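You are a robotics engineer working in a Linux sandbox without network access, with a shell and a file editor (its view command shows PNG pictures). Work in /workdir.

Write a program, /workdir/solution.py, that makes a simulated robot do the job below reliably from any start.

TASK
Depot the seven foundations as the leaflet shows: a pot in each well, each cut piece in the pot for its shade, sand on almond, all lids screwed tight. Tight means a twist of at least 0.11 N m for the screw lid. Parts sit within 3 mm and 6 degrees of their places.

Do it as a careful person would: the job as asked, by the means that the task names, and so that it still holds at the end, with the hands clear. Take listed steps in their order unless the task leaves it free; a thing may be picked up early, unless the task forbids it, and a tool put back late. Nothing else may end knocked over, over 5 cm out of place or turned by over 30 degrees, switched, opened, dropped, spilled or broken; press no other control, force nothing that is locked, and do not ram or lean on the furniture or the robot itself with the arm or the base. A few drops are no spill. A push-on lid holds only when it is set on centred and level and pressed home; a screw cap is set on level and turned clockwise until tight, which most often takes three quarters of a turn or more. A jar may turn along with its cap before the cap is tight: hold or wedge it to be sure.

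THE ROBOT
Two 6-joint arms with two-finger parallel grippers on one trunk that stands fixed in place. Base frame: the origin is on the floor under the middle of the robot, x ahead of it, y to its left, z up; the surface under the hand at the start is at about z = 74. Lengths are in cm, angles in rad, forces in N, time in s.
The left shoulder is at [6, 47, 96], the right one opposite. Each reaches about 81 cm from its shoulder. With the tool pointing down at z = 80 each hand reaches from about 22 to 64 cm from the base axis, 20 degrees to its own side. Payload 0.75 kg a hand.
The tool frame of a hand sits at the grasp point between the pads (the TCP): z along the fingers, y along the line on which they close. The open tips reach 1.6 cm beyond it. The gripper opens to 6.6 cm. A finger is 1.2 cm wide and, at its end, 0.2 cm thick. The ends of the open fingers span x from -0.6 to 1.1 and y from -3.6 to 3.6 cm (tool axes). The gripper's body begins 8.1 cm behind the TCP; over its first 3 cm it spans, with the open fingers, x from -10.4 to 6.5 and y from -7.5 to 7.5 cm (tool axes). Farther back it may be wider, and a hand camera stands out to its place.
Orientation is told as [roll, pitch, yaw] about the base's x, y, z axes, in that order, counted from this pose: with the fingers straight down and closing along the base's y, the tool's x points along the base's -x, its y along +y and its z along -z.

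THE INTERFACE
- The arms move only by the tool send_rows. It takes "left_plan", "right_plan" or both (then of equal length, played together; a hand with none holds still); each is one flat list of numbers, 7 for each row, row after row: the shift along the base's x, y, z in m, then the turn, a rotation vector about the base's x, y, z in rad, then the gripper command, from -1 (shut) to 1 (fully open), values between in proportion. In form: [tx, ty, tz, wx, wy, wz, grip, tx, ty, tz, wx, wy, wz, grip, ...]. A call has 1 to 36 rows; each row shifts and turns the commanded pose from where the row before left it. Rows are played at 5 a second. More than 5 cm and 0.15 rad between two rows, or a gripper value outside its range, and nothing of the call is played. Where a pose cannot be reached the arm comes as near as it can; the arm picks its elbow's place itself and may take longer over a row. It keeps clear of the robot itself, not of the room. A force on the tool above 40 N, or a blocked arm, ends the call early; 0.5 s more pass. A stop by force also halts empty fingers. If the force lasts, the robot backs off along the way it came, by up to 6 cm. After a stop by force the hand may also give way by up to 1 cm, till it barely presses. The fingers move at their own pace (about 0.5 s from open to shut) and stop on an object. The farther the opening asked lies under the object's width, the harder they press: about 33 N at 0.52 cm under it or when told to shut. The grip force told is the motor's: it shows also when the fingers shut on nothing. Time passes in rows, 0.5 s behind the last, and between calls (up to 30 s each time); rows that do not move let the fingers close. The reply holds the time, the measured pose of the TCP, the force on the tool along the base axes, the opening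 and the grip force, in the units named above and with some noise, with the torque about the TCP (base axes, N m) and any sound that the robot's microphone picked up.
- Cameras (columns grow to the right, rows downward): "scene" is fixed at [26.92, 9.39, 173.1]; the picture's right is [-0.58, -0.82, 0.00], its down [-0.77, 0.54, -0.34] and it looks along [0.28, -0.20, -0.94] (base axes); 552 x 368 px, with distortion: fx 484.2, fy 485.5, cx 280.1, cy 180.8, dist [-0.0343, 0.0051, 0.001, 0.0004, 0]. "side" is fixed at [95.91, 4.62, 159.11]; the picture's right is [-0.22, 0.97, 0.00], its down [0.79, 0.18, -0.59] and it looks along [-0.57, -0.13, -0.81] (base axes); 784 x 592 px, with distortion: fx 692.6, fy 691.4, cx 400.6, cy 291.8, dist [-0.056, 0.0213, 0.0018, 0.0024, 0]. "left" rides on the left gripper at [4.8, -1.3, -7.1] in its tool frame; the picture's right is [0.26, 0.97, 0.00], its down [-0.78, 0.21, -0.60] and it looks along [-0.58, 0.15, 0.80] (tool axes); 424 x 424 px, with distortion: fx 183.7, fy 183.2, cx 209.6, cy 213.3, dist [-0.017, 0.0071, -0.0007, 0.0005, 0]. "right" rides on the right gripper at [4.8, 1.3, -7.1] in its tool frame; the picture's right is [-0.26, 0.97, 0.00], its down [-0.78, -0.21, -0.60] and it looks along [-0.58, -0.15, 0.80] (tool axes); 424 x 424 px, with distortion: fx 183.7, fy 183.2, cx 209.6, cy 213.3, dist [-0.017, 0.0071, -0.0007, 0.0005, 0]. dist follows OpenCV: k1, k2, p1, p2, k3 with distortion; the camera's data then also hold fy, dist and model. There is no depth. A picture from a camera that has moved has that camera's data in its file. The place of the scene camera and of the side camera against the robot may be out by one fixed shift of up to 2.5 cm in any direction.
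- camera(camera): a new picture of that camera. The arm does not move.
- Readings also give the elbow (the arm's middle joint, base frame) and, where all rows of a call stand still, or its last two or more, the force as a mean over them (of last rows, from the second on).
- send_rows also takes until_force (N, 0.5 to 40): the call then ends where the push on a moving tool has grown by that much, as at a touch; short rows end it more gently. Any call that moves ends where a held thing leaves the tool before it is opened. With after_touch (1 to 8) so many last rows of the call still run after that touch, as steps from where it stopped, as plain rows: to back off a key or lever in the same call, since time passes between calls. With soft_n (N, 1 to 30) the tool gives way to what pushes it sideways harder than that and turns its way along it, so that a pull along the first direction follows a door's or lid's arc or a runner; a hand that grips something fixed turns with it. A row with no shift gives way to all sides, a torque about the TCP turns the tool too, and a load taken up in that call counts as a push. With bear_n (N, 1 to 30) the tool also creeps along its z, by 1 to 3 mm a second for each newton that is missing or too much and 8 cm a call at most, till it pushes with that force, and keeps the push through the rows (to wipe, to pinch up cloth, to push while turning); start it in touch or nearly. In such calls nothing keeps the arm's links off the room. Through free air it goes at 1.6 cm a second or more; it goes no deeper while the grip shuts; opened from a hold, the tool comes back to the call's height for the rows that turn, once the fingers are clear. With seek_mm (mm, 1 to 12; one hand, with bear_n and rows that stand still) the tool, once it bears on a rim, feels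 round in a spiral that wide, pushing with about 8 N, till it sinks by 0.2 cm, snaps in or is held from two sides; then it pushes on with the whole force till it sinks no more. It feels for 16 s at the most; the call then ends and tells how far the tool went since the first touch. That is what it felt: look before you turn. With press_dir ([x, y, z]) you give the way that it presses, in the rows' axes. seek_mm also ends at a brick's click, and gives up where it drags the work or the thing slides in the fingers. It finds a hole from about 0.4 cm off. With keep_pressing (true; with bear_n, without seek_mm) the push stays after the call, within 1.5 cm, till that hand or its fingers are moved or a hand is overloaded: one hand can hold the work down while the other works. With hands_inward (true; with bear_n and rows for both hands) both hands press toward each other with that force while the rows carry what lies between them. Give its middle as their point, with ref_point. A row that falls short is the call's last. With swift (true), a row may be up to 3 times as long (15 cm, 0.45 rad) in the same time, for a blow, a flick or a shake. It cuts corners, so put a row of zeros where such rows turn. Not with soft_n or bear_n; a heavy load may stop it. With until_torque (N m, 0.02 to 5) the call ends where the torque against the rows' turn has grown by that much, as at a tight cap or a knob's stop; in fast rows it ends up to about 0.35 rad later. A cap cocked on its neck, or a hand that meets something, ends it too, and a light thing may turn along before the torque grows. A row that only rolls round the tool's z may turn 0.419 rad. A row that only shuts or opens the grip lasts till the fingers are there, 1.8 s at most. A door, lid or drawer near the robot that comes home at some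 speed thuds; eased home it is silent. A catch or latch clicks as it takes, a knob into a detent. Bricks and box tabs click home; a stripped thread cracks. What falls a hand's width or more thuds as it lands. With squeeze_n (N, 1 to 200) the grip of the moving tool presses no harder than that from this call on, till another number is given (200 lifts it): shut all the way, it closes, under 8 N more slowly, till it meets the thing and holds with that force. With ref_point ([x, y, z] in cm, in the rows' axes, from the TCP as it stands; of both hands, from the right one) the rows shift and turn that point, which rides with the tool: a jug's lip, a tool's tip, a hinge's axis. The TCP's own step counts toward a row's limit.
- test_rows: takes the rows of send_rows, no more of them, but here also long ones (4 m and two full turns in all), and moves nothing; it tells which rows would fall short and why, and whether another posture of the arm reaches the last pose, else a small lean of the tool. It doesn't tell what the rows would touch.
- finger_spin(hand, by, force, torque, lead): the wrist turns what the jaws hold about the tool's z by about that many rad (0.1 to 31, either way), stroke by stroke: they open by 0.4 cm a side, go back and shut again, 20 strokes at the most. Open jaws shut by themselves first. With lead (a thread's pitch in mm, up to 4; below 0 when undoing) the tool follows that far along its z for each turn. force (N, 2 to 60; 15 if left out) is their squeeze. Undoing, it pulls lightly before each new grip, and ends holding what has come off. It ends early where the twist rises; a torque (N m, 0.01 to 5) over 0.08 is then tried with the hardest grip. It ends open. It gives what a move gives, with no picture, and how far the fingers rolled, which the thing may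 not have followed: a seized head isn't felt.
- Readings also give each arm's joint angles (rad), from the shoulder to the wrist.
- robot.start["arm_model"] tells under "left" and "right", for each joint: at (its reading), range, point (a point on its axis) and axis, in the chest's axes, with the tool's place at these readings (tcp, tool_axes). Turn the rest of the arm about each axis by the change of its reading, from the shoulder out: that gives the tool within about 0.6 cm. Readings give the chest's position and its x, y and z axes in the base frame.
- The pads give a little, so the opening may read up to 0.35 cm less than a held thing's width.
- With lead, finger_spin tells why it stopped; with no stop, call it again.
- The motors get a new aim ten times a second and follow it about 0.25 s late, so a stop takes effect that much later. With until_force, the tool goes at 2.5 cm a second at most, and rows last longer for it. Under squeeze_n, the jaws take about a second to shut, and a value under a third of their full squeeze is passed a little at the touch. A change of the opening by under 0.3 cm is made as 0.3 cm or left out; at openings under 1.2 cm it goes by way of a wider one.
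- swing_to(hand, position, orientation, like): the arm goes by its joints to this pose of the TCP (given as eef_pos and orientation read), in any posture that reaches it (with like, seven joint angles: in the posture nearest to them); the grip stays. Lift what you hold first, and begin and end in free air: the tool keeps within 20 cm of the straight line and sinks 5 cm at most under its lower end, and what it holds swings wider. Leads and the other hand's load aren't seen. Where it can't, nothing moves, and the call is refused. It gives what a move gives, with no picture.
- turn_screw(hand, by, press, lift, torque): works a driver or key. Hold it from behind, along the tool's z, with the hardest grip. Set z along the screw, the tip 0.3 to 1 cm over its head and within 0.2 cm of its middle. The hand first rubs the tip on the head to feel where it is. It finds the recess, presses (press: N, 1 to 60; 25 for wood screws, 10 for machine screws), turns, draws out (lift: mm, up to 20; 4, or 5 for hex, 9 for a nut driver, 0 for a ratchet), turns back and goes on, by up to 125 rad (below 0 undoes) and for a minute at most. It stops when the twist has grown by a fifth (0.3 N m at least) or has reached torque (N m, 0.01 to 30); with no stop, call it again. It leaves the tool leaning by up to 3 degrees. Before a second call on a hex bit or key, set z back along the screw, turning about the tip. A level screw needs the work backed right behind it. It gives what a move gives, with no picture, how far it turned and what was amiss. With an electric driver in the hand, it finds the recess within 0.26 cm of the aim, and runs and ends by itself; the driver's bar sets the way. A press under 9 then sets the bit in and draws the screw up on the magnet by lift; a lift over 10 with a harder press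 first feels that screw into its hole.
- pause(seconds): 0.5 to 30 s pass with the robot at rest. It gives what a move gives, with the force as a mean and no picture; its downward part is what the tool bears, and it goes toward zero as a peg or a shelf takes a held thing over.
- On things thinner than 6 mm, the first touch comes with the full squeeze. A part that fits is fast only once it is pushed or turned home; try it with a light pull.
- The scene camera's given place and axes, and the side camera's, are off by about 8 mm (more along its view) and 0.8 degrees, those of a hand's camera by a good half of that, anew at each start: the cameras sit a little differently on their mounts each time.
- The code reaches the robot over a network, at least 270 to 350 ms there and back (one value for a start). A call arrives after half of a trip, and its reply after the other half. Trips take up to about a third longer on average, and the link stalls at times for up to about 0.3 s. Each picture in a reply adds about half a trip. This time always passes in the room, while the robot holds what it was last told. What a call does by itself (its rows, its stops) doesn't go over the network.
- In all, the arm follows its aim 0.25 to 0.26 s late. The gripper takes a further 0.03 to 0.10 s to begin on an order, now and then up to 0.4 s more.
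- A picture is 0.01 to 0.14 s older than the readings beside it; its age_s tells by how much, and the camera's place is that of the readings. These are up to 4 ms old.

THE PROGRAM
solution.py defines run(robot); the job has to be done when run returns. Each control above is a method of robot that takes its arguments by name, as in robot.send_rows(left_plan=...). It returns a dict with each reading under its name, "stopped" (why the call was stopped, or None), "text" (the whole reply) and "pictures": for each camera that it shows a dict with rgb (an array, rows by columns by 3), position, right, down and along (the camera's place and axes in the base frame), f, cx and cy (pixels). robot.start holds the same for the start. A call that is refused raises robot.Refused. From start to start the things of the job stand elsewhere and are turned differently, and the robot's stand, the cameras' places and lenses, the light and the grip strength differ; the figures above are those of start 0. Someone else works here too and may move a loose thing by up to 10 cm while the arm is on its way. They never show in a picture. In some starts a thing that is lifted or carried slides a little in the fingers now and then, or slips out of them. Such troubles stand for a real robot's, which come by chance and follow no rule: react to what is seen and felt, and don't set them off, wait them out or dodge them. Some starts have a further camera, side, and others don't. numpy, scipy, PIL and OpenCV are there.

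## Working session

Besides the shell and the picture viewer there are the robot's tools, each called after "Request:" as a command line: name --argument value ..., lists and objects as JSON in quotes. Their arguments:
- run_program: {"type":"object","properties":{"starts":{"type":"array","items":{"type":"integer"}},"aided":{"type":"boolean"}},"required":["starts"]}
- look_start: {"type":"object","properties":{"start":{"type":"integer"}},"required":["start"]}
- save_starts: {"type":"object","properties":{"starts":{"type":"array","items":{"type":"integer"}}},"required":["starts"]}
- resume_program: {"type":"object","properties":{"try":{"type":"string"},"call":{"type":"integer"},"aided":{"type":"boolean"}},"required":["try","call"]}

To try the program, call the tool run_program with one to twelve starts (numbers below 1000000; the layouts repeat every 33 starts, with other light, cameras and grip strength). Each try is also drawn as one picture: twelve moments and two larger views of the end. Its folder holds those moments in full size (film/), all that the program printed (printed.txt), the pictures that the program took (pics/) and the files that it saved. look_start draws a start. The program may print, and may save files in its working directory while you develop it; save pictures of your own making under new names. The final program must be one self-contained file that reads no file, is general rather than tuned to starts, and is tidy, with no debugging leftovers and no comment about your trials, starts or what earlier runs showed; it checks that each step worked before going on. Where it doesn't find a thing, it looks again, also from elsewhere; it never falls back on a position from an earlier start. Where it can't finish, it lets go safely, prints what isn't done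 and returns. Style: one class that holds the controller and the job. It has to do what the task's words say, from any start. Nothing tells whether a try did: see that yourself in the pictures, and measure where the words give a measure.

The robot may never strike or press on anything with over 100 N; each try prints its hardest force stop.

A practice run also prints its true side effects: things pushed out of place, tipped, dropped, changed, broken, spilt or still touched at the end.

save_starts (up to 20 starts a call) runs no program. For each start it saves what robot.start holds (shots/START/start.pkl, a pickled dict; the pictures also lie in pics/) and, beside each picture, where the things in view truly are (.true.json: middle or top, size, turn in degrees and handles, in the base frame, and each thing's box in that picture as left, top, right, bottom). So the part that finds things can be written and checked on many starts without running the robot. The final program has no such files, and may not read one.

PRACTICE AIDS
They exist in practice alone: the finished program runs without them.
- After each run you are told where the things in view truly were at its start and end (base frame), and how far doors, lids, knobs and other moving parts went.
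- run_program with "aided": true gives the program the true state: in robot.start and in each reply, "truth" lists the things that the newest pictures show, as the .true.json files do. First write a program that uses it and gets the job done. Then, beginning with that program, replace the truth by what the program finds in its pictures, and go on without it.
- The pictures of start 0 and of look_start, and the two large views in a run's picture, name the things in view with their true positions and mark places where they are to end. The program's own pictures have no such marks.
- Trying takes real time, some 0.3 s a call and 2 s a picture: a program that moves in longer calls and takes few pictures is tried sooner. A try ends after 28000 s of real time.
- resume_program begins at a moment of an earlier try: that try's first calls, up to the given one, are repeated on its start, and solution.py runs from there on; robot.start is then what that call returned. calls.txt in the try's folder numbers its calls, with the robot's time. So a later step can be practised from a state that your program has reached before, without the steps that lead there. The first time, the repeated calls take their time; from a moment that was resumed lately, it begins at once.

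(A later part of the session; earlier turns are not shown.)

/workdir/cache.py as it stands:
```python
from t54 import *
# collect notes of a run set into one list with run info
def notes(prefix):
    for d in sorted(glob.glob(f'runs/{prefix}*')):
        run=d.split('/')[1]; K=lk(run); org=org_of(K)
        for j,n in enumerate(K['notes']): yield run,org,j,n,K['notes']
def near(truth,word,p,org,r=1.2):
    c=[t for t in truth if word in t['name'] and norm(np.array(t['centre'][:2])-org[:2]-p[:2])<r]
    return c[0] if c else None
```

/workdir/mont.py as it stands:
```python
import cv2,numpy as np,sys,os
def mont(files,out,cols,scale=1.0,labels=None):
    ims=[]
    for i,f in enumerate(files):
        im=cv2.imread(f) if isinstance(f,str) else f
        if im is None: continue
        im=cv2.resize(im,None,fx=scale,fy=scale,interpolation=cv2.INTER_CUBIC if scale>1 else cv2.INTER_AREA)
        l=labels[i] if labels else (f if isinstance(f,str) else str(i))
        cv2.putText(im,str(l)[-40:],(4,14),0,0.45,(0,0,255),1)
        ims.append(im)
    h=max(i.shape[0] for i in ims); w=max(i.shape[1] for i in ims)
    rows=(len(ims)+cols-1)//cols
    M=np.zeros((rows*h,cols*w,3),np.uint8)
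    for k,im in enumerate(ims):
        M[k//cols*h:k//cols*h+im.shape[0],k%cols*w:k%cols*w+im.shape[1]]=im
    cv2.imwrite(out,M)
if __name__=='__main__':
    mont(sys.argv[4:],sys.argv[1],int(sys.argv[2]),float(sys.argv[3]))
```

```bash
cd /workdir && cat src/b_obj.py src/z_rec.py e12.py e19.py mk.sh ed.py
```

```text
# ---------------------------------------------------------------- the loose things
# Each thing's frame lies in the middle of its underside, with z along its axis.

POT_HALF, POT_SHOULDER, POT_HEIGHT, POT_FLOOR = 1.8, 1.7, 2.44, 0.52
LID_RADIUS, LID_HEIGHT, LID_PITCH = 1.85, 1.1, 0.32
LID_START, LID_END = 0.38, 0.68  # how far the lid reaches over the neck when set on and when tight
TIGHT = 0.11  # N m
FREE_TURN = 5.3  # about so far a lid turns before it begins to bind
PIECE_RADIUS, PIECE_Z = 0.9, 81.1
POT_BODY = rounded_rectangle((-1.815, 1.815, -1.815, 1.815), 0.42, 0.3)
LID_RIM, LID_TOP, LID_WINDOW = circle(1.855, 64), circle(1.835, 64), circle(1.413, 44)
PIECE_RIM = circle(0.89, 40)


def neck_edges(eye):
    """The far top and the near foot of the neck, and the near top and the far foot of its bore."""
    rings = ((1.53, 2.46, -1, -1), (1.535, 1.89, -1, 1), (1.28, 2.48, 1, 1), (1.315, 1.77, 1, -1))
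    edges = [(ring_edges(circle(radius, 44), height, bright), bright * near) for radius, height, bright, near in rings]
    return np.concatenate([ring[side * facing(ring, eye) > 0] for ring, side in edges])


def pot_edges(eye):
    return np.concatenate([silhouette(POT_BODY, 0.09, POT_SHOULDER, eye), neck_edges(eye)])


def ring_edges(outline, height, bright):
    points, normals = outline
    return np.c_[points + height * Z, np.cross(Z, normals), bright * normals]


def lid_edges(eye):
    """The near foot and the far top of the dark skirt, and the clear window in the top."""
    foot, top, window = ring_edges(LID_RIM, 0.09, 1), ring_edges(LID_TOP, 1.0, 1), ring_edges(LID_WINDOW, LID_HEIGHT, -1)
    return np.concatenate([foot[facing(foot, eye) > 0.15], top[facing(top, eye) < 0.1], window])


def piece_edges(height, eye):
    return silhouette(PIECE_RIM, 0.05, height - 0.03, eye)


def face_edges(height, eye):
    """The part of a piece's top edge behind which its side does not show."""
    edges = ring_edges(PIECE_RIM, height - 0.03, 1)
    return edges[facing(edges, eye) < 0.1]


def blueness(rgb):
    return rgb @ np.float32([-1.3, 0, 2.0])


def lightness(rgb):
    return rgb @ np.float32([0.2, 0.3, 0.5])


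def tones(rgb):
    """All three colours, with the dark ones drawn apart."""
    return 60 * np.log(np.maximum(rgb, 0) + 25)


def warmth(rgb):
    return 150 * (rgb[..., 0] - rgb[..., 2]) / (rgb.mean(-1) + 25)


# A kind of thing: how it looks (rings are radius, softness and weight of its round edges from above)
# and how it is gripped (turns are the hand's possible yaws about it).
ANY_TURN = np.radians(np.arange(-180, 180, 10))
UPRIGHT = np.radians(np.arange(0, 55, 3))
OVERHEAD = -np.radians([28, 31, 34, 37, 40, 25, 22])  # leaning back, the hand has its camera right above its fingertips
POT = Record(name="pot", count=6, outline=POT_BODY[0], height=POT_HEIGHT, width=2 * POT_HALF,
             edges=pot_edges, contrast=blueness, least=1.0, noise=0.5, clear=0.68, yaws=np.radians(np.arange(0, 90, 7.5)),
             cue=blueness, rings=((1.6, 0.15, -0.5), (2.0, 0.25, -0.3), (1.15, 0.15, 0.4)),
             turns=np.radians([0, 90, 180, 270]), grip_height=1.27, grip_offset=TIP[0], squeeze=12)
LID = Record(name="lid", count=6, outline=LID_RIM[0], height=LID_HEIGHT, width=2 * LID_RADIUS,
             edges=lid_edges, contrast=tones, least=1.5, noise=0.5, clear=0.8, yaws=[0.0],
             cue=lightness, rings=((1.82, 0.15, 1.0),),
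             turns=ANY_TURN, grip_height=0.55, grip_offset=0.05, squeeze=25)
PIECES = [Record(name=shade + " piece", count=1, outline=PIECE_RIM[0], height=height, width=2 * PIECE_RADIUS,
                 edges=partial(piece_edges, height), contrast=tones, least=1.5, noise=0.7, clear=0.75, yaws=[0.0],
                 cue=warmth, rings=((0.9, 0.15, -1.0),),
                 turns=ANY_TURN, grip_height=height - 0.35, grip_offset=0.1, squeeze=3)
          for shade, height in zip(SHADES, 1.04 - 0.025 * np.arange(7))]


def hull_of(kind, frame):
    return carry(frame, np.r_[kind.outline, kind.outline + kind.height * Z])


def middle_of(kind, frame):
    return carry(frame, kind.height / 2 * Z)


def tilt_of(frame):
    return np.arccos(np.clip(frame[2, 2], -1, 1))


def yaw_of(frame):
    return np.arctan2(frame[1, 0] - frame[0, 1], frame[0, 0] + frame[1, 1])


def tinted(view, kind):
    return altered(view, grey=kind.contrast(view.rgb).astype(np.float32))


def beyond_mat(position):
    """Signed distance from the mat's edge and the direction away from the mat."""
    low, high = np.array([MAT[0], MAT[2]]) + 1.5, np.array([MAT[1], MAT[3]]) - 1.5
    away = position[:2] - np.clip(position[:2], low, high)
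    return norm(away) - 1.5, np.r_[away / (norm(away) + 1e-9), 0]


def resting(kind, position, yaw, support):
    """Pose of a thing that stands on the "mat", on the "table" or aslant on the mat's "edge"."""
    axes = turn(yaw * Z)
    if support != "edge":
        return pose((*position[:2], MAT_Z if support == "mat" else TABLE_Z), axes)
    distance, outward = beyond_mat(position)
    extent = (kind.outline @ axes.T @ outward).max()
    slope = np.arctan2(MAT_Z - TABLE_Z, max(distance, -0.5) + 0.96 * extent + 1e-9)
    return pose((*position[:2], TABLE_Z + extent * np.sin(slope)), turn(slope * np.cross(Z, outward)) @ axes)


def supports(position, doubt):
    distance = beyond_mat(position)[0]
    return [name for name, low, high in (("mat", -99, 0.1), ("table", 1.7, 999), ("edge", -0.5, 2.4))
            if low - doubt < distance < high + doubt]


def slope_field(view, kind):
    """Gradients as complex numbers, with all clear edges counting alike.

    A change of colour has no bright side, so its angle is doubled.  Returns the field and that factor.
    """
    down, right = np.gradient(cv2.GaussianBlur(view.grey, (0, 0), 1.0), axis=(0, 1))
    slopes = right + 1j * down
    if slopes.ndim == 3:
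        field, power = (slopes ** 2).mean(2) / ((np.abs(slopes) ** 2).mean(2) + kind.least ** 2), 2
    else:
        field, power = slopes / (np.abs(slopes) + kind.least), 1
    return np.dstack([field.real, field.imag]).astype(np.float32) * (view.hidden == 0)[..., None], power


def agreement(views, kind, frames, shifts=np.zeros((1, 3))):
    """How well the thing's edges agree with the views, from -1 to 1, for each pose moved by each shift."""
    scores, counts = np.zeros((len(frames), len(shifts))), np.full((len(frames), 1), 5.0)
    for view in views:
        field, power = slope_field(view, kind)
        for score, count, frame in zip(scores, counts, frames):
            _, pixels, normals, _ = edge_pixels(view, frame, kind.edges(carry(inv(frame), view.pose[:3, 3]))[::2])
            moves = project(view, middle_of(kind, frame) + shifts) - project(view, middle_of(kind, frame))
            slopes, normals = sample(field, pixels + moves[:, None], cv2.INTER_LINEAR), (normals @ (1, 1j)) ** power
            score += slopes[..., 0] @ normals.real + slopes[..., 1] @ normals.imag
            count += len(pixels)
    return scores / counts


def scan(views, kind, frames, shifts):
    """Of the given poses, each moved by each of the shifts, the one that agrees best with the views."""
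    scores = agreement(views, kind, frames, shifts)
    which, where = np.unravel_index(scores.argmax(), scores.shape)
    return shifted(frames[which], shifts[where])


def square_of_shifts(span, first=X, second=Y, step=0.12):
    steps = np.arange(-span, span + step / 2, step)
    return (steps[:, None, None] * first + steps[:, None] * second).reshape(-1, 3)


def refine(view, kind, guess, covariance, span, pivot=None):
    """Fit a thing in one view, searching across the line of sight by up to span.  The fit has a score."""
    view, pivot = tinted(view, kind), middle_of(kind, guess) if pivot is None else pivot
    start = scan([view], kind, [guess], square_of_shifts(span, *view.pose[:3, :2].T, 0.06))
    fit = fit_edges([view], kind.edges, guess, covariance, (2.5, 2, 1.5, 1.5), pivot, kind.least, kind.noise,
                    np.r_[(start - guess)[:3, 3], 0, 0, 0])
    return altered(fit, score=fit.share + agreement([view], kind, [fit.pose])[0, 0])


def measure(views, kind, position, span):
    """Fit a thing that stands within span of the position.  Returns the best fit."""
    views, fits = [tinted(view, kind) for view in views], []
    for support in supports(position, span):
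        frame = scan(views, kind, [resting(kind, position, yaw, support) for yaw in kind.yaws], square_of_shifts(span))
        for reaches in ((3, 2), (2, 1.5)):
            middle = middle_of(kind, frame)
            guess = resting(kind, frame[:3, 3], yaw_of(frame), support)
            guess = shifted(guess, (middle - middle_of(kind, guess)) * (1, 1, 0))
            lean = 0.03 if support == "edge" else 0.004
            fit = fit_edges(views, kind.edges, guess, spread((0.3, 0.3, 0.06), (lean, lean, 0.1)), reaches,
                            middle_of(kind, guess), kind.least, kind.noise)
            frame = fit.pose
        if support in supports(frame[:3, 3], 0.15):
            fits.append(altered(fit, score=fit.share + agreement(views, kind, [frame])[0, 0] - 0.03 * (support == "edge")))
    return max(fits, key=lambda fit: fit.score, default=Record(pose=pose(position), score=0.0))


def view_weight(view, points):
    """How much a view counts at these points: the nearer and steeper it is, the more."""
    sight = points - view.pose[:3, 3]
    seen = in_sight(view, project(view, points)) & (sight @ view.pose[:3, 2] > 1)
    return seen * sight[..., 2] ** 4 / norm(sight, axis=-1) ** 6


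def ring_votes(views, kind, grid, step):
    """For each point of a level grid, how clearly the thing's round edges lie about it."""
    slopes, weights = 0, 1e-15
    for view in views:
        tone = sample(kind.cue(view.rgb).astype(np.float32), project(view, grid), cv2.INTER_LINEAR)
        slope, weight = np.dstack(np.gradient(cv2.GaussianBlur(tone, (0, 0), 1.0))), view_weight(view, grid)
        slopes = slopes + slope * (weight / (norm(slope, axis=2) + 0.7 * kind.least))[..., None]
        weights = weights + weight
    offsets = np.dstack(np.mgrid[-18:19, -18:19]) * step
    distance = norm(offsets, axis=2) + 1e-9
    profile = sum(gain * np.exp(-0.5 * ((distance - radius) / soft) ** 2) / (radius * soft) for radius, soft, gain in kind.rings)
    kernels = offsets * (profile / distance)[..., None] * step ** 2 / (2 * np.pi) ** 1.5
    return sum(cv2.filter2D(slopes[..., axis] / weights, -1, kernels[..., axis]) for axis in (0, 1))


def detect(views, kind, step=0.15):
    """Fits of all that looks like this kind of thing on the table and the mat, the clearest first."""
    grids = [plane_grid(WORK_AREA, support + 0.9 * kind.height, step) for support in (TABLE_Z, MAT_Z)]
    votes = np.max([ring_votes(views, kind, grid, step) for grid in grids], 0)
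    spots = plane_grid(WORK_AREA, TABLE_Z, step).reshape(-1, 3)
    gaps = np.min([above_block(spots, PALETTE, 99), above_block(spots, RACK, 99), from_leaflet(spots) + 3], 0)
    votes *= gaps.reshape(votes.shape) > 0.4 * kind.width
    peaks = (votes == cv2.dilate(votes, np.ones((27, 27)))) & (votes > 0.2)
    fits = []
    for vote, spot in sorted(zip(votes[peaks], grids[0][peaks]), key=lambda peak: -peak[0])[:14]:
        nearest = sorted(views, key=lambda view: -view_weight(view, spot[None])[0])[:3]
        fits.append(altered(measure(nearest, kind, spot, 0.7), vote=vote))
    return sorted((fit for fit in fits if fit.score + fit.vote > kind.clear + 0.35), key=lambda fit: -fit.score - fit.vote)


# ---------------------------------------------------------------- room for the hand

def grip_pose(kind, yaw, lean):
    """Pose of the tool in the frame of the thing that it grips."""
    return pose(kind.grip_height * Z, pointing(yaw, lean)) @ pose((-kind.grip_offset, 0, -TIP[2]))


def hand_points(width):
    """Points on the surface of the fingers and of the gripper's body, in the tool's frame."""
    depth, across, outward = (part.ravel() for part in np.meshgrid(
        [0, 0.4, 0.8, 1.3, 2, 3, 4, 5.5, 7, 8.5, 9.7], np.linspace(0, 1, 4), [0, 1]))
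    finger = np.c_[-0.17 - 0.364 * depth + across * (0.96 + 0.57 * depth),
                   width / 2 + 0.1 * depth + outward * (0.21 + 0.33 * depth), TIP[2] - depth]
    body = np.array(list(itertools.product(np.linspace(-10.4, 6.5, 7), np.linspace(-7.5, 7.5, 7), (-8.1, -13))))
    return np.r_[finger, finger * (1, -1, 1), body[(body[:, 0] > -6) | (np.abs(body[:, 1]) < 5.1)]]


OPEN_HAND = hand_points(OPEN)


def from_thing(points, kind, frame):
    local = carry(inv(frame), points)
    if kind is POT:
        return above_block(local, (-POT_HALF, POT_HALF, -POT_HALF, POT_HALF), kind.height)
    return above_post(local, np.zeros(2), kind.width / 2, kind.height)


def from_leaflet(points):
    """Distance from the room that the leaflet may take up behind the rack."""
    return np.maximum((17.5 + 0.25 * (points[:, 2] - TABLE_Z) - points[:, 0]), np.abs(points[:, 1] + 1) - 24)


LANDMARK_SLACK = spread((0.01, 0.01, 0.5), 0.05)  # a piece seen from above tells little of height and tilt


class Lost(Exception):
    """A move was stopped, or the thing given as the argument is not where it was thought to be."""


import pickle, traceback, base64, zlib, copy
KINDS = {k.name: k for k in (POT, LID, *PIECES)}
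class Rec:
    def __init__(s, robot):
        s.r = robot; s.start = robot.start; s.Refused = robot.Refused; s.log = []; s.n = 0; s.truth = robot.start.get('truth')
    def stat(s, *a): KEEP.setdefault('stat', []).append((s.n, *a))
    def __getattr__(s, name):
        def call(**kw):
            out = getattr(s.r, name)(**kw); s.n += 1
            s.truth = out.get('truth') or s.truth
            if 'ound' in out.get('text', '') and name != 'camera': print('      SOUND', s.n, [l for l in out['text'].split('\n') if 'ound' in l])
            s.log.append((name, kw, {k: v for k, v in out.items() if k not in ('pictures', 'text')})); return out
        return call
KEEP = {'notes': [], 'ckpt': {}}
def _note(self, label, view, kind=None, frame=None, extra=None):
    small = altered(view, rgb=cv2.imencode('.png', np.clip(view.rgb / self.active.balance if label != 'survey' else view.rgb, 0, 255).round().astype(np.uint8))[1], grey=None, hidden=np.packbits(view.hidden), balance=self.active.balance if label != 'survey' else 1.0,
                    truth=self.robot.truth, tool=self.tool(self.active), arm=self.active.name, extra=extra, width=self.active.width)
    KEEP['notes'].append((label, small, kind and kind.name, frame, self.robot.n))
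class _P(pickle.Pickler):
    def persistent_id(s, o): return next((n for n, k in KINDS.items() if o is k), None)
class _U(pickle.Unpickler):
    def persistent_load(s, n): return KINDS[n]
def _checkpoint(self, label):
    import io; f = io.BytesIO(); _P(f).dump({k: v for k, v in vars(self).items() if k != 'robot'})
    KEEP['ckpt'][label] = (self.robot.n, f.getvalue()); print('== checkpoint', label, self.robot.n)
Depotter.note = _note; Depotter.checkpoint = _checkpoint
def restore(robot):
    import io; d = Depotter.__new__(Depotter); n, state = pickle.loads(zlib.decompress(base64.b64decode(STATE)))
    vars(d).update(_U(io.BytesIO(state)).load()); d.robot = robot; robot.n = n
    return d
np.set_printoptions(precision=2, suppress=True, linewidth=200)
def run(robot):
    rec = Rec(robot); KEEP['truth'] = rec.truth
    import io, contextlib; out = io.StringIO()
    try:
        with contextlib.redirect_stdout(out):
            try: main(rec, KEEP)
            except Exception: traceback.print_exc(file=out)
    finally:
        open('out.txt', 'w').write(out.getvalue()); print('\n'.join(out.getvalue().split('\n')[-TAIL:]))
        pickle.dump(rec.log, open('log.pkl', 'wb')); pickle.dump(KEEP, open('keep.pkl', 'wb'))


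TAIL = 3
def main(robot, keep):
    Depotter(robot).work()


TAIL = 2
def main(robot, keep):
    d = restore(robot)
    for kind, well in zip(PIECES, d.wells + d.wells[-1:]):
        d.attempt(d.place_piece, kind, well)
    d.checkpoint("pieces")
    for well in d.wells:
        if d.attempt(d.place_lid, well):
            d.attempt(d.tighten, well)
#!/bin/bash
# usage: mk.sh main.py [RUN LABEL] -> practice build (optionally with embedded checkpoint state)
cd /workdir; cat src/a_geo.py src/b_*.py src/c_*.py src/d_*.py $1 src/z_rec.py 2>/dev/null > solution.py
if [ -n "$2" ]; then python - <<P
import pickle,glob,zlib,base64
d=glob.glob('/workdir/runs/$2*')[0]; c=pickle.load(open(d+'/keep.pkl','rb'))['ckpt']['$3']
open('solution.py','a').write('STATE=%r\n'%base64.b64encode(zlib.compress(pickle.dumps(c))).decode()); print('resume',d,'call',c[0])
P
fi
python -c "import ast;ast.parse(open('/workdir/solution.py').read())"; wc -l solution.py
A,B,C,D=('src/a_geo.py','src/b_obj.py','src/c_ctl.py','src/d_job.py')
def sub(f,a,b):
    s=open(f).read(); assert s.count(a)==1,(f,s.count(a),a); open(f,'w').write(s.replace(a,b))
def between(f,a,b,new):
    s=open(f).read(); i=s.index(a); j=s.index(b,i+1) if b else len(s); open(f,'w').write(s[:i]+new+s[j:])
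```

```bash
cd /workdir && ls runs | tail -12; ls runs/029*/ | head -30; cat dv.py | head -60; cat t54.py; cat mock.py
```

```text
026_start108
026_start110
026_start111
026_start112
026_start113
026_start114
027_start34
028_start101
029_start104
029_start108
029_start110
029_start113
runs/029_start104/:
calls.txt
film
film.png
keep.pkl
log.pkl
out.txt
pics
printed.txt
solution.py

runs/029_start108/:
calls.txt
film
film.png
keep.pkl
log.pkl
out.txt
pics
printed.txt
solution.py

runs/029_start110/:
calls.txt
film
film.png
keep.pkl
log.pkl
out.txt
pics
import pickle,time,sys,glob
exec(open('/workdir/src/a_geo.py').read())
for _f in sorted(glob.glob('/workdir/src/[bcd]_*.py')): _src=globals().get('_src','')+open(_f).read()
exec(_src)
from mont import mont
from tr import truth
np.set_printoptions(precision=2,suppress=True,linewidth=220)
def lk(run,name='keep'): return pickle.load(open(glob.glob(f'/workdir/runs/{run}*')[0]+f'/{name}.pkl','rb'))
def fullview(v):
    if v.rgb.ndim<3: v=altered(v,rgb=cv2.imdecode(v.rgb,1)*v.balance,hidden=np.unpackbits(v.hidden).reshape(424,424))
    rgb=v.rgb.astype(np.float32); return altered(v,rgb=rgb,grey=rgb.mean(2))
def crop(v,P,half=3.0,size=420,gain=1.0,marks=()):
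    uv=project(v,np.array(P,float)); w=v.focal[0]*half/((P-v.pose[:3,3])@v.pose[:3,2]); sc=size/2/w
    M=np.array([[sc,0,size/2-uv[0]*sc],[0,sc,size/2-uv[1]*sc]]); im=cv2.warpAffine(v.rgb.astype(np.float32),M,(size,size),flags=cv2.INTER_CUBIC)
    if gain!=1: im=(im-np.median(im.reshape(-1,3),0))*gain+110
    im=np.clip(im,0,255).astype(np.uint8)
    for Q,col in marks:
        for u in (project(v,Q) if Q.shape[-1]==3 else Q): cv2.circle(im,tuple((M@np.r_[u,1]).round().astype(int).tolist()),1,col,-1)
    return im[...,::-1].copy()
def overlay(v,E,T=np.eye(4),sc=3,box=None,reach=2):
    im=cv2.resize(np.clip(v.rgb,0,255).astype(np.uint8),None,fx=sc,fy=sc,interpolation=cv2.INTER_CUBIC)
    pts,pix,nr,seen=edge_pixels(v,T,E); off,ok=find_steps(v.grey,pix,nr,reach,3)
    for u,n,o,k in zip(pix,nr,off,ok):
        a=tuple(((u+.5)*sc-.5).round().astype(int).tolist())
        cv2.circle(im,a,1,(0,255,0) if k else (255,0,0),-1)
        if k: cv2.line(im,a,tuple(((u+n*o*6+.5)*sc-.5).round().astype(int).tolist()),(255,0,255),1)
    if box: im=im[box[1]*sc:box[3]*sc,box[0]*sc:box[2]*sc]
    return im[...,::-1].copy()
NAMES=['cocoa','chestnut','amber','toffee','honey','almond','sand']
def survey(s,run='012'):
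    K=pickle.load(open(f'/workdir/runs/{run}_start{s}/keep.pkl','rb')); T=K['truth']
    org=np.mean([np.array(t['centre'])-(9.6,STICK_Y[NAMES.index(t['name'].split()[1])],0) for t in T if 'cut' in t['name']],0)*(1,1,0)
    for t in T: t['p']=np.array(t.get('centre',t.get('top')))-org
    K['org']=org; K['views']=[fullview(v) for v in K['left']+K['right']]
    return K
from dv import *
# per well: piece offset from its pot (mm) after drop / before lid / after open / at the end, with lid hover data
def org_of(K): return np.mean([np.array(t['centre'])-(9.65,STICK_Y[NAMES.index(t['name'].split()[1])],0) for t in K['truth'] if 'cut' in t['name']],0)*(1,1,0)
def state(tr,org,i):
    c=org[:2]+(0,WELL_Y[i]); pot=[t for t in tr if 'pot' in t['name'] and norm(np.array(t['centre'][:2])-c)<2.5]
    out=[]
    for nm in [NAMES[i]]+['sand']*int(i==5):
        pc=[t for t in tr if nm in t['name']]
        out.append((np.array(pc[0]['centre'][:2])-pot[0]['centre'][:2],pc[0]['tilt'],pc[0]['yaw'],pot[0]['tilt']) if pot and pc else None)
    return out
fmt=lambda S:'/'.join('-' if s is None else f"{s[0][0]*10:.0f},{s[0][1]*10:.0f}"+(f"t{s[1]}" if s[1] else '')+(f"P{s[3]}" if s[3] else '') for s in S)
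if __name__=='__main__':
  for d in sorted(glob.glob(f'runs/{sys.argv[1]}*')):
    run=d.split('/')[1]; K=lk(run); org=org_of(K); N=K['notes']; print('##',run)
    for j,(l,v,k,T,n) in enumerate(N):
        if l!='hover': continue
        top=v.extra; i=np.abs(WELL_Y-top[1,3]).argmin(); tw=twist_between(top,T)
        o=N[j+1]; r=N[j+2]; e=(v.pose[:3,3]-top[:3,3])*(1,1,0); u=e/norm(e); w=np.cross(Z,u); uv=lambda t:np.array([t[:3]@u,t[:3]@w,t[2]])*10
        print(i,v.arm[0],round(np.degrees(np.arccos(-v.tool[2,2]))),n,'hov',uv(tw).round(1),'open',uv(twist_between(top,o[3])).round(1),'rest',uv(twist_between(top,r[3])).round(1),'|',fmt(state(N[j-1][1].truth,org,i)),fmt(state(v.truth,org,i)),fmt(state(o[1].truth,org,i)),fmt(state(r[1].truth,org,i)))
from dv import *
import os
class Mock:
    def __init__(s):
        s.start=pickle.load(open('shots/0/start.pkl','rb')); s.n=0; s.d=None; s.turned=0
    def stat(s,*a): pass
    def pause(s,**kw): return s.last
    def send_rows(s,**kw):
        s.last=s._send(**kw); return s.last
    def _send(s,**kw):
        s.n+=1; arm=s.d.left if 'left_plan' in kw else s.d.right; n=arm.name; P=np.array(kw[n+'_plan']).reshape(-1,7)
        assert norm(P[:,:3],axis=1).max()<=0.05 and norm(P[:,3:6],axis=1).max()<=0.15 and len(P)<=36
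        s.rows+=len(P)+2.5
        T=arm.aim; q=backward(T)
        if not ((q>JOINT_LOW-.15).all() and (q<JOINT_HIGH+.15).all()) or norm(wrist_of(T))>60.5: print('LIMIT',q,norm(wrist_of(T)))
        w=arm.grip
        if w==0: w=arm.held.kind.width-0.05 if arm.held else s.w
        s.turned=s.turned+abs(P[:,5].sum()) if arm.grip==0 and not arm.held else (0 if arm.held else s.turned)
        return {n+'_eef_pos':T[:3,3]+arm.shoulder,n+'_orientation':Rotation.from_matrix(T[:3,:3]@DOWN).as_euler('xyz'),n+'_gripper_width':w,'stopped':None,n+'_grip_force':30,n+'_ft_force':[0,0,0],n+'_moment':[0,0,0.3*(s.turned>6.3)]}
class Fake(Depotter):
    def note(s,*a): pass
    def checkpoint(s,*a): pass
    def lag_terms(s,q,side): return np.zeros((6,18))
    def learn_lag(s,*a): pass
    def ease(s,arm,goal,*a,**k): s.move(arm,shifted(s.tool(arm),goal-s.held_pose(arm)[:3,3])); return arm.q
    def look(s,arm): s.robot.pics+=1; return altered(V,pose=s.tool(arm)@arm.mount,fit=Record(matched=0,twist=np.zeros(6)))
    def sight(s,arm,thing): s.look(arm)
    def check_hold(s,arm): return s.look(arm)
    def hand_view(s,arm): return None
    def check_neck(s,arm,well): s.look(arm)
    def close(s,arm,kind): s.robot.w=kind.width; return super().close(arm,kind)
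    def find_face(s,v,k,f,p=None): return Record(pose=f,share=1,matched=1,twist=np.zeros(6))
    def sight_through_lid(s,arm,well): s.look(arm)
    def find_neck(s,v,f): return Record(pose=f,share=1,matched=1,twist=np.zeros(6))
    def find_lid(s,arm,g): s.look(arm); return Record(pose=g.copy(),share=1,score=2)
    def play(s,arm,path,*a,**k):
        if path:
            pts=hand_points(arm.width)
            r=min(min(s.room(carry(s.tool(arm,q),pts),[t for t in s.things if norm(t.pose[:2,3]-s.tool(arm,q)[:2,3])<2.5+0.6*(t is arm.held)]),s.headroom(carry(s.tool(arm,q),pts))+0.2) for q in path)
            if r<0.15: print('CLOSE',round(r,2),s.tool(arm,path[-1])[:3,3],sys._getframe(1).f_code.co_name,sys._getframe(2).f_code.co_name)
        return super().play(arm,path,*a,**k)
    def prepare(s):
        for arm in s.arms: arm.base=pose(arm.shoulder-ORG)
        s.things+= [Record(kind=k,pose=p,loose=True) for k,p in LAY]
V=survey(34)['views'][0]
if __name__=='__main__':
    if not os.path.exists('lay.pkl'):
        out={}
        for st in (34,40,51,55,62,76,87,94):
            K=survey(st); out[st]=(K['org'],[(k.name,f.pose) for k in (POT,LID) for f in detect(K['views'],k)[:6]])
        pickle.dump(out,open('lay.pkl','wb'))
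    LL=pickle.load(open('lay.pkl','rb'))
    for st in map(int,sys.argv[1:]):
        ORG,L=LL[st]; LAY=[({'pot':POT,'lid':LID}[k],p) for k,p in L]; print('#### start',st,ORG); t=time.time()
        r=Mock(); r.rows=r.pics=0; d=Fake(r); r.d=d; d.work(); print('#### calls',r.n,'pics',r.pics,'s',r.rows/5,'cpu',round(time.time()-t))
```

View /workdir/start0/pics/000_side.png

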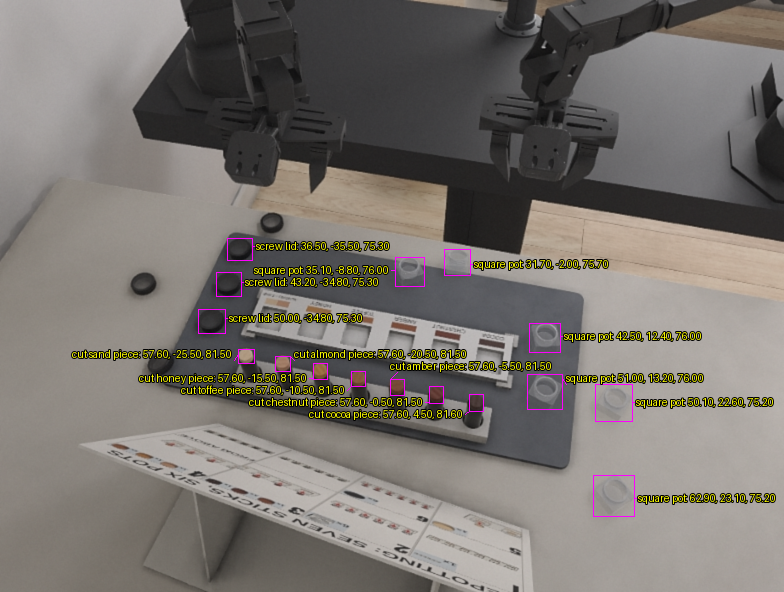

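```bash
cd /workdir && sed -n '/checkpoint pieces/,$p' runs/029_start104/out.txt | cut -c1-170 | head -150
```

```text
== checkpoint pieces 410
relay [-8.7  7.5 74.8] -28.0
pick lid right 0 [-15.3  -2.8  74.9] call 410
   sight 0.8 [-0.27 -0.33 -0.18] 87
LOST lid  [-16.33  -2.94  79.17] call 412
search lid right
found lid [-15.4  -2.9  74.7] 0 1.15 0.69
pick lid left -28 [-15.4  -2.9  74.7] call 422
   sight 1.61 [0.14 0.   0.02] 31
      SHORT [ 0.05 -0.02 -0.06 -0.46  0.09 -5.88] [-1.  1. -1.  1. -1. -1.] call 427
LOST lid  [-15.95  -1.97  78.06] call 427
search lid left
found lid [-15.2  -3.   74.7] 24 1.57 0.73
relay [-8.7  7.5 74.8] -28.0
pick lid right 0 [-15.2  -3.   74.7] call 436
   sight 0.84 [-0.04  0.04  0.07] 57
LOST lid  [-16.34  -3.23  78.93] call 439
search lid right
found lid [-15.4  -2.9  74.8] 0 1.22 0.7
pick lid left -28 [-15.4  -2.9  74.8] call 449
   sight 1.62 [ 0.12 -0.01  0.03] 32
   grip 3.59 22.8 [ 0.04  0.03 -0.08]
   hold 1.55 [-0.02  0.02  0.   -0.   -0.   -0.  ] 143 [-0.08  0.01  0.09]
   hold 1.62 [-0.02  0.02  0.   -0.   -0.    0.  ] 117 [-0.03  0.   -0.  ]
   under 0.94 32 [0.04 0.01]
   hover [ 0.09  0.05  0.09 -0.01  0.    0.01] tries 70 call 531
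   hold 1.61 [ 0.01  0.01 -0.    0.   -0.   -0.  ] 52 [ 0.06 -0.   -0.02]
   let go [-0.08 -0.02 -0.07 -0.    0.01 -0.  ] 4.4 0.1
pick lid left -28 [-12.3  12.1  74.8] call 539
   sight 1.06 [-0.02  0.01  0.03] 73
   grip 3.59 22.3 [-0.1   0.15 -0.25]
   hold 1.5 [-0.02  0.02  0.    0.   -0.    0.  ] 163 [-0.08  0.02  0.08]
   hold 1.56 [-0.01  0.02  0.    0.   -0.    0.  ] 136 [-0.   -0.    0.02]
   under 0.91 30 [-0.    0.03]
   hold 1.5 [-0.02  0.03 -0.    0.   -0.   -0.  ] 111 [-0.04 -0.05  0.01]
   under 0.91 32 [0.01 0.03]
   hold 1.51 [-0.02  0.03 -0.    0.   -0.   -0.  ] 116 [-0.03 -0.01  0.01]
   under 0.91 31 [0.01 0.09]
   hover [ 0.02  0.01 -0.06  0.01  0.   -0.01] tries 52 call 605
   let go [ 0.01  0.03 -0.03 -0.   -0.    0.01] 4.4 0.1
   rest 1.79 [ 0.02  0.08 -0.58 -0.02 -0.05]
== checkpoint lid16 610
   strokes left 3 1.35 call 610
      0.90:0.03 [0.24, 0.1, 0.03] [ 0.09 -0.11  0.21  0.  ] [ 10. -10.   0.] 3.59
      1.80:0.04 [0.25, 0.09, 0.03] [ 0.11 -0.2   0.22 -0.  ] [-1.  2.  5.] 3.59
      2.70:0.03 [-0.04, -0.13, 0.04] [ 0.1  -0.19  0.22  0.  ] [-11.  11.   5.] 3.59
      3.60:0.02 [0.24, 0.11, 0.02] [ 0.09 -0.07  0.06  0.01] [ 11. -11.  -2.] 3.59
      4.50:0.04 [-0.04, -0.13, 0.05] [ 0.14 -0.19  0.03  0.01] [-10.  10.   3.] 3.59
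      5.30:0.02 [0.0, -0.13, 0.03] [ 0.17 -0.23  0.05  0.  ] [-9.  9.  4.] 3.59
      5.40:0.03 [-0.12, -0.14, 0.05] [ 0.17 -0.25  0.04  0.01] [-11.  12.   3.] 3.59
      5.55:0.03 [0.24, 0.17, 0.03] [ 0.14 -0.06  0.04  0.01] [ 11. -11.  -0.] 3.59
      5.70:0.02 [0.18, 0.1, 0.02] [ 0.16 -0.06  0.03  0.  ] [  9. -10.  -1.] 3.59
      5.85:0.04 [0.32, 0.13, 0.05] [ 0.18 -0.11  0.02  0.01] [ 10. -10.  -2.] 3.59
      6.00:0.07 [0.3, 0.12, 0.08] [ 0.17 -0.08  0.03  0.01] [ 10. -10.  -2.] 3.59
      6.15:0.19 [0.32, 0.14, 0.2] [ 0.17 -0.07  0.03  0.02] [ 9. -9. -1.] 3.59
      6.30:0.23 [-0.03, -0.17, 0.24] [ 0.19 -0.03  0.09  0.03] [-3.  3. -4.] 3.59
      6.45:0.24 [0.14, 0.01, 0.25] [ 0.26 -0.11  0.07  0.03] [ 9. -9. -2.] 3.59
   screwed 1.46 0.04 0.2445081057453593 call 645
pick lid right -28 [-19.7 -10.7  74. ] call 645
   sight 1.69 [ 0.06 -0.09  0.04] 40
   grip 3.59 22.5 [-0.02 -0.09  0.08]
   hold 1.55 [-0.05 -0.05  0.    0.   -0.    0.  ] 129 [ 0.17 -0.01 -0.04]
   hold 1.53 [-0.04 -0.05  0.    0.   -0.    0.  ] 113 [ 0.01 -0.01  0.01]
   under 1.0 29 [ 0.02 -0.05]
   hold 1.51 [-0.04 -0.05  0.    0.   -0.   -0.  ] 107 [ 0.02 -0.   -0.02]
   under 0.97 29 [ 0.02 -0.05]
   hold 1.52 [-0.04 -0.05  0.    0.   -0.   -0.  ] 109 [-0.   -0.   -0.02]
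   under 0.86 25 [ 0.02 -0.05]
   hover [-0.02 -0.   -0.06 -0.    0.    0.  ] tries 17 call 675
   let go [-0.07 -0.08 -0.05 -0.    0.    0.  ] 4.4 0.1
   rest 1.78 [ 0.06 -0.04 -0.45  0.03 -0.02]
== checkpoint lid9 680
   strokes right 21 0.9 call 680
      SHORT [ 0.02 -0.02 -0.    0.01  0.01] [ 0.  1. -1. -1.  1.  1.] call 685
      0.90:0.01 [-0.1, 0.2, 0.03] [ 0.08  0.07  0.02 -0.  ] [ 7.  8. -1.] 3.59
      1.80:0.03 [-0.21, 0.21, -0.04] [ 0.15  0.1  -0.   -0.  ] [-2. -1.  4.] 3.59
      2.70:0.05 [-0.09, 0.2, -0.01] [0.02 0.03 0.03 0.  ] [ 7.  7. -1.] 3.59
      3.60:0.04 [0.15, -0.03, 0.09] [-0.06  0.11  0.   -0.  ] [ -8. -11.   2.] 3.59
      4.50:0.03 [-0.04, 0.09, 0.05] [ 0.1   0.12  0.15 -0.  ] [ 6.  6. -2.] 3.62
      5.30:0.00 [0.11, 0.0, 0.04] [0.1  0.09 0.15 0.  ] [-5. -6.  3.] 3.62
      5.40:0.03 [0.09, -0.03, 0.06] [ 0.09  0.08  0.14 -0.  ] [ -8. -10.   4.] 3.62
      5.55:0.00 [-0.06, 0.22, 0.1] [0.04 0.06 0.08 0.  ] [ 9.  8. -2.] 3.59
      5.70:0.02 [-0.07, 0.25, 0.08] [0.07 0.13 0.07 0.  ] [10.  7. -0.] 3.59
      5.85:0.04 [0.1, -0.03, 0.03] [0.09 0.12 0.1  0.  ] [ 1.  1. -1.] 3.59
      6.00:0.05 [-0.1, 0.25, 0.13] [0.09 0.13 0.08 0.01] [ 7.  6. -0.] 3.59
      6.15:0.10 [-0.1, 0.23, 0.16] [0.09 0.15 0.11 0.02] [ 6.  5. -0.] 3.59
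      6.30:0.25 [0.1, -0.11, 0.24] [0.08 0.13 0.1  0.02] [ 1.  1. -2.] 3.59
   screwed 1.5 0.02 0.25123790634443205 call 727
pick lid right -28 [ -8.1 -18.5  74.8] call 727
   sight 1.04 [ 0.26 -0.2  -0.  ] 112
   grip 3.59 22.1 [ 0.07 -0.06  0.05]
   hold 1.59 [-0.03 -0.01  0.    0.    0.    0.  ] 157 [ 0.13  0.02 -0.03]
   hold 1.61 [-0.02 -0.01  0.    0.   -0.    0.  ] 145 [ 0.01  0.01 -0.02]
   under 0.97 29 [ 0.01 -0.03]
   hold 1.5 [-0.02 -0.01 -0.    0.   -0.    0.  ] 145 [-0.02  0.08  0.09]
   under 0.97 29 [ 0.   -0.01]
   hold 1.55 [-0.02 -0.01  0.    0.   -0.   -0.  ] 135 [ 0.14 -0.04 -0.04]
   under 0.77 23 [-0.03  0.01]
   hold 1.55 [-0.02 -0.01 -0.    0.   -0.    0.  ] 137 [-0.01 -0.02 -0.03]
   under 0.9 27 [-0.04 -0.03]
   hover [-0.12 -0.07 -0.16 -0.02  0.    0.01] tries 73 call 815
      SHORT [-0.04 -0.08 -0.    0.03  0.09 -0.06] [ 1.  1.  1.  1. -1. -1.] call 818
   hold 1.39 [-0.01 -0.01  0.    0.   -0.    0.  ] 73 [0.14 0.01 0.11]
   let go [ 0.61  0.45  1.19  0.02 -0.01 -0.01] 4.4 0.1
pick lid right -28 [-11.3  12.4  74.8] call 823
   sight 0.78 [ 0.16 -0.43 -0.03] 68
LOST lid  [-12.08  12.02  79.23] call 827
search lid right
found lid [-11.3  12.5  74.8] 0 1.25 0.8
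pick lid right -28 [-11.3  12.5  74.8] call 838
   sight 0.83 [ 0.1  -0.47  0.03] 60
LOST lid  [-11.74  11.51  79.17] call 840
search lid right
found lid [-11.3  12.4  74.8] 0 1.28 0.81
pick lid right -28 [-11.3  12.4  74.8] call 851
   sight 1.28 [-0.06 -0.03  0.01] 70
   grip 3.59 22.8 [-0.    0.09 -0.08]
   hold 1.53 [ 0.    0.02 -0.   -0.    0.    0.  ] 140 [ 0.07  0.02 -0.04]
   hold 1.46 [-0.01  0.02 -0.   -0.    0.    0.  ] 134 [-0.02 -0.01 -0.  ]
   under 1.0 29 [-0.11 -0.02]
   hold 1.46 [ 0.01  0.02 -0.   -0.    0.    0.  ] 129 [ 0.03 -0.03  0.01]
   under 0.97 28 [-0.03  0.01]
   hover [-0.02  0.01 -0.07 -0.    0.   -0.  ] tries 23 call 885
   let go [-0.04 -0.03 -0.05 -0.    0.   -0.  ] 4.4 0.1
   rest 1.76 [ 0.    0.03 -0.46  0.05 -0.03]
== checkpoint lid3 890
   strokes right 0 1.8 call 890
      0.90:0.05 [0.07, -0.15, 0.04] [ 0.05  0.   -0.06  0.  ] [-10.  -9.   3.] 3.59
      1.80:0.04 [-0.16, 0.08, 0.05] [ 0.09  0.04 -0.1   0.01] [6. 4. 8.] 3.59
      2.70:0.02 [0.07, -0.12, 0.01] [ 0.12  0.02 -0.07  0.  ] [ 3.  1. -3.] 3.59
      3.60:0.06 [-0.16, 0.14, 0.07] [ 0.13  0.03 -0.07  0.  ] [10.  9. -0.] 3.59
      4.50:0.04 [0.08, -0.12, 0.03] [0.03 0.09 0.   0.01] [-8. -6.  5.] 3.62
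      5.30:0.05 [-0.05, -0.02, 0.05] [0.07 0.08 0.   0.01] [-7. -6.  4.] 3.62
      5.45:0.06 [-0.15, 0.14, 0.07] [ 0.11  0.1  -0.03  0.  ] [7. 6. 9.] 3.62
      5.60:0.05 [-0.1, 0.11, 0.06] [0.14 0.11 0.03 0.  ] [-2. -1.  4.] 3.62
      5.75:0.04 [-0.16, 0.13, 0.05] [0.18 0.11 0.02 0.  ] [10.  8.  1.] 3.62
      5.90:0.10 [-0.19, 0.07, 0.11] [ 0.2   0.12 -0.    0.01] [2. 2. 9.] 3.62
      6.05:0.17 [0.03, -0.12, 0.17] [0.2  0.11 0.02 0.02] [-4. -4.  6.] 3.62
      6.20:0.20 [0.05, -0.12, 0.19] [0.17 0.04 0.04 0.02] [ 1.  0. -4.] 3.59
      6.35:0.20 [0.14, -0.15, 0.19] [0.12 0.01 0.08 0.02] [-4. -4. -6.] 3.59
      6.50:0.39 [0.12, -0.1, 0.38] [0.17 0.   0.1  0.04] [-9. -9.  4.] 3.59
   screwed 1.5 -0.01 0.3892247904330966 call 920
pick lid right -28 [ -4.8 -24.2  74.9] call 920
   sight 1.2 [ 0.02 -0.1  -0.14] 65
   grip 3.59 22.1 [-0.   -0.04 -0.02]
   hold 1.49 [-0.02  0.   -0.    0.   -0.   -0.  ] 154 [0.03 0.03 0.02]
   hold 1.54 [-0.02  0.   -0.    0.   -0.   -0.  ] 136 [ 0.    0.02 -0.01]
   under 1.0 29 [-0.03  0.01]
   hold 1.56 [-0.02  0.01 -0.    0.   -0.   -0.  ] 124 [ 0.02  0.01 -0.02]
   under 0.9 26 [-0.07 -0.01]
```

```bash
cd /workdir && cat runs/029_start104/printed.txt | head -60; cat t78.py
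```

```text
   screwed 1.47 -0.03 0.26898532945980175 call 1271
[(True, 1, True, True), (True, 1, True, True), (True, 1, True, True), (True, 1, True, True), (True, 1, True, True), (True, 2, True, True)]

from cache import *
# piece offset from its pot/lid (mm) by vision at each stage
LIN=altered(LID,contrast=lambda x:x)
def main(pre):
  out=[]
  for d in sorted(glob.glob(f'runs/{pre}*')):
    run=d.split('/')[1]; K=lk(run); org=org_of(K); N=K['notes']; W={}
    for j,(l,v,k,T,n) in enumerate(N):
        if T is None or abs(T[0,3])>0.6: continue
        i=np.abs(WELL_Y-T[1,3]).argmin()
        if l=='examine': W[i]=dict(kind=[p for p in PIECES if p.name==k][0],pose=T,seq=[(T-v.extra)[:2,3]],tr=[])
        if i in W and l in('rest',) or (l=='open' and k=='lid' and i in W):
            w=W[i]; v=fullview(v); g=pose((0,WELL_Y[i],77.25 if len(w['seq'])<4 else 76.95))
            f=refine(v,LID,g,spread((0.1,0.1,0.1),0.004),0.3)
            if f.score<0.8: continue
            win=hide(altered(v,hidden=0*v.hidden),[carry(f.pose,LID_WINDOW[0]*0.9+LID_HEIGHT*Z)],0)
            seat=pose((*f.pose[:2,3],w['pose'][2,3]+f.pose[2,3]-g[2,3]))
            p=Depotter.find_face([altered(v,hidden=1-win.hidden)],w['kind'],seat)
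            w['seq'].append(p.twist[:2] if p.matched>9 else np.full(2,np.nan)); w['tr'].append(fmt(state(v.truth,org,i)))
    for i,w in sorted(W.items()):
        print(run[-3:],i,' '.join(f'{a*10:4.1f},{b*10:4.1f} |' for a,b in w['seq']),*w['tr'][1::2]); out.append(w['seq'])
main(sys.argv[1])
```

```bash
cd /workdir && grep -n "LOST.*held\|STOPPED\|SOUND" runs/02[0689]*/out.txt | grep -v "torque\|click" | cut -c1-210 | head -50
```

```text
runs/020_start40/out.txt:145:      STOPPED stopped in row 3 (left hand): the force on the tool passed its limit at 48 N (the readings are from after the stop); the commanded pose is now the measured one 1.91
runs/020_start40/out.txt:147:      STOPPED stopped in row 6 (left hand): the force on the tool passed its limit at 46 N (the readings are from after the stop); the commanded pose is now the measured one 0.0
runs/020_start40/out.txt:156:      STOPPED stopped in row 6 (left hand): the held thing left the tool; the commanded pose is now the measured one 0.0
runs/020_start51/out.txt:91:LOST piece held [ 9.29 -0.3  83.14] call 242
runs/020_start62/out.txt:91:      STOPPED stopped in row 17 (right hand): the force on the tool passed its limit at 49 N (the readings are from after the stop); the commanded pose is now the measured one 6.61
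runs/020_start62/out.txt:92:      STOPPED stopped in row 13 (right hand): the arm was blocked; the commanded pose is now the measured one 6.61
runs/020_start62/out.txt:95:      STOPPED stopped in row 11 (right hand): the force on the tool passed its limit at 50 N (the readings are from after the stop); the commanded pose is now the measured one 6.61
runs/020_start62/out.txt:102:      STOPPED stopped in row 9 (right hand): the force on the tool passed its limit at 45 N (the readings are from after the stop); the commanded pose is now the measured one 6.61
runs/020_start62/out.txt:103:      STOPPED stopped in row 13 (right hand): the force on the tool passed its limit at 48 N (the readings are from after the stop); the commanded pose is now the measured one 6.58
runs/020_start62/out.txt:105:      STOPPED stopped in row 5 (right hand): the force on the tool passed its limit at 49 N (the readings are from after the stop); the commanded pose is now the measured one 6.61
runs/020_start62/out.txt:107:      STOPPED stopped in row 3 (right hand): the force on the tool passed its limit at 48 N (the readings are from after the stop); the commanded pose is now the measured one 6.61
runs/020_start62/out.txt:108:      STOPPED stopped in row 5 (right hand): the force on the tool passed its limit at 51 N (the readings are from after the stop); the commanded pose is now the measured one 6.55
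runs/020_start62/out.txt:109:      STOPPED stopped in row 7 (right hand): the force on the tool passed its limit at 52 N (the readings are from after the stop); the commanded pose is now the measured one 6.41
runs/020_start62/out.txt:111:      STOPPED stopped in row 8 (right hand): the force on the tool passed its limit at 40 N (the readings are from after the stop); the commanded pose is now the measured one 6.58
runs/020_start62/out.txt:113:      STOPPED stopped in row 5 (right hand): the force on the tool passed its limit at 74 N (the readings are from after the stop); the commanded pose is now the measured one 6.61
runs/020_start62/out.txt:116:      STOPPED stopped in row 4 (right hand): the force on the tool passed its limit at 125 N (the readings are from after the stop); the commanded pose is now the measured one 6.61
runs/020_start62/out.txt:119:      STOPPED stopped in row 3 (right hand): the force on the tool passed its limit at 46 N (the readings are from after the stop); the commanded pose is now the measured one 6.61
runs/020_start62/out.txt:121:      STOPPED stopped in row 3 (right hand): the force on the tool passed its limit at 50 N (the readings are from after the stop); the commanded pose is now the measured one 6.61
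runs/020_start62/out.txt:122:      STOPPED stopped in row 3 (right hand): the force on the tool passed its limit at 42 N (the readings are from after the stop); the commanded pose is now the measured one 6.61
runs/020_start62/out.txt:123:      STOPPED stopped in row 9 (right hand): the force on the tool passed its limit at 46 N (the readings are from after the stop); the commanded pose is now the measured one 6.55
runs/020_start62/out.txt:126:      STOPPED stopped in row 6 (right hand): the force on the tool passed its limit at 49 N (the readings are from after the stop); the commanded pose is now the measured one 6.61
runs/020_start62/out.txt:132:      STOPPED stopped in row 5 (right hand): the force on the tool passed its limit at 47 N (the readings are from after the stop); the commanded pose is now the measured one 6.61
runs/020_start62/out.txt:135:      STOPPED stopped in row 7 (right hand): the force on the tool passed its limit at 40 N (the readings are from after the stop); the commanded pose is now the measured one 6.61
runs/020_start62/out.txt:137:      STOPPED stopped in row 6 (right hand): the force on the tool passed its limit at 44 N (the readings are from after the stop); the commanded pose is now the measured one 6.58
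runs/020_start62/out.txt:138:      STOPPED stopped in row 5 (right hand): the force on the tool passed its limit at 64 N (the readings are from after the stop); the commanded pose is now the measured one 6.61
runs/020_start62/out.txt:140:      STOPPED stopped in row 10 (right hand): the force on the tool passed its limit at 47 N (the readings are from after the stop); the commanded pose is now the measured one 6.61
runs/020_start62/out.txt:142:      STOPPED stopped in row 6 (right hand): the force on the tool passed its limit at 45 N (the readings are from after the stop); the commanded pose is now the measured one 6.61
runs/020_start62/out.txt:143:      STOPPED stopped in row 8 (right hand): the force on the tool passed its limit at 46 N (the readings are from after the stop); the commanded pose is now the measured one 6.52
runs/020_start62/out.txt:145:      STOPPED stopped in row 3 (right hand): the force on the tool passed its limit at 44 N (the readings are from after the stop); the commanded pose is now the measured one 6.5
runs/020_start62/out.txt:152:      STOPPED stopped in row 3 (right hand): the arm was blocked (forearm on something outside); the commanded pose is now the measured one 6.55
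runs/020_start62/out.txt:154:      STOPPED stopped in row 4 (right hand): the arm was blocked (forearm on something outside); the commanded pose is now the measured one 6.55
runs/020_start62/out.txt:155:      STOPPED stopped in row 6 (right hand): the arm was blocked; the commanded pose is now the measured one 6.55
runs/020_start62/out.txt:157:      STOPPED stopped in row 2 (right hand): the force on the tool passed its limit at 67 N (the readings are from after the stop); the commanded pose is now the measured one 6.47
runs/020_start62/out.txt:188:      STOPPED stopped in row 7 (left hand): the force on the tool passed its limit at 57 N (the readings are from after the stop); the commanded pose is now the measured one 4.98
runs/020_start62/out.txt:190:      STOPPED stopped in row 3 (left hand): the force on the tool passed its limit at 45 N (the readings are from after the stop); the commanded pose is now the measured one 5.77
runs/020_start62/out.txt:192:      STOPPED stopped in row 3 (left hand): the force on the tool passed its limit at 83 N (the readings are from after the stop); the commanded pose is now the measured one 6.61
runs/020_start62/out.txt:193:      STOPPED stopped in row 2 (left hand): the force on the tool passed its limit at 51 N (the readings are from after the stop); the commanded pose is now the measured one 6.58
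runs/020_start62/out.txt:194:      STOPPED stopped in row 2 (left hand): the force on the tool passed its limit at 50 N (the readings are from after the stop); the commanded pose is now the measured one 6.61
runs/020_start62/out.txt:195:      STOPPED stopped in row 2 (left hand): the force on the tool passed its limit at 52 N (the readings are from after the stop); the commanded pose is now the measured one 6.58
runs/020_start62/out.txt:198:      STOPPED stopped in row 2 (left hand): the force on the tool passed its limit at 52 N (the readings are from after the stop); the commanded pose is now the measured one 6.61
runs/020_start62/out.txt:200:      STOPPED stopped in row 2 (left hand): the force on the tool passed its limit at 61 N (the readings are from after the stop); the commanded pose is now the measured one 5.04
runs/020_start62/out.txt:202:      STOPPED stopped in row 2 (left hand): the force on the tool passed its limit at 55 N (the readings are from after the stop); the commanded pose is now the measured one 5.85
runs/020_start62/out.txt:204:      STOPPED stopped in row 2 (left hand): the force on the tool passed its limit at 66 N (the readings are from after the stop); the commanded pose is now the measured one 6.61
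runs/020_start62/out.txt:205:      STOPPED stopped in row 2 (left hand): the force on the tool passed its limit at 55 N (the readings are from after the stop); the commanded pose is now the measured one 6.61
runs/020_start62/out.txt:206:      STOPPED stopped in row 2 (left hand): the force on the tool passed its limit at 55 N (the readings are from after the stop); the commanded pose is now the measured one 6.61
runs/020_start62/out.txt:207:      STOPPED stopped in row 2 (left hand): the force on the tool passed its limit at 52 N (the readings are from after the stop); the commanded pose is now the measured one 6.61
runs/020_start62/out.txt:210:      STOPPED stopped in row 2 (left hand): the force on the tool passed its limit at 50 N (the readings are from after the stop); the commanded pose is now the measured one 6.61
runs/020_start62/out.txt:212:      STOPPED stopped in row 2 (left hand): the force on the tool passed its limit at 44 N (the readings are from after the stop); the commanded pose is now the measured one 4.98
runs/020_start62/out.txt:214:      STOPPED stopped in row 1 (left hand): the force on the tool passed its limit at 48 N (the readings are from after the stop); the commanded pose is now the measured one 5.8
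runs/020_start62/out.txt:216:      STOPPED stopped in row 2 (left hand): the force on the tool passed its limit at 48 N (the readings are from after the stop); the commanded pose is now the measured one 6.58
```

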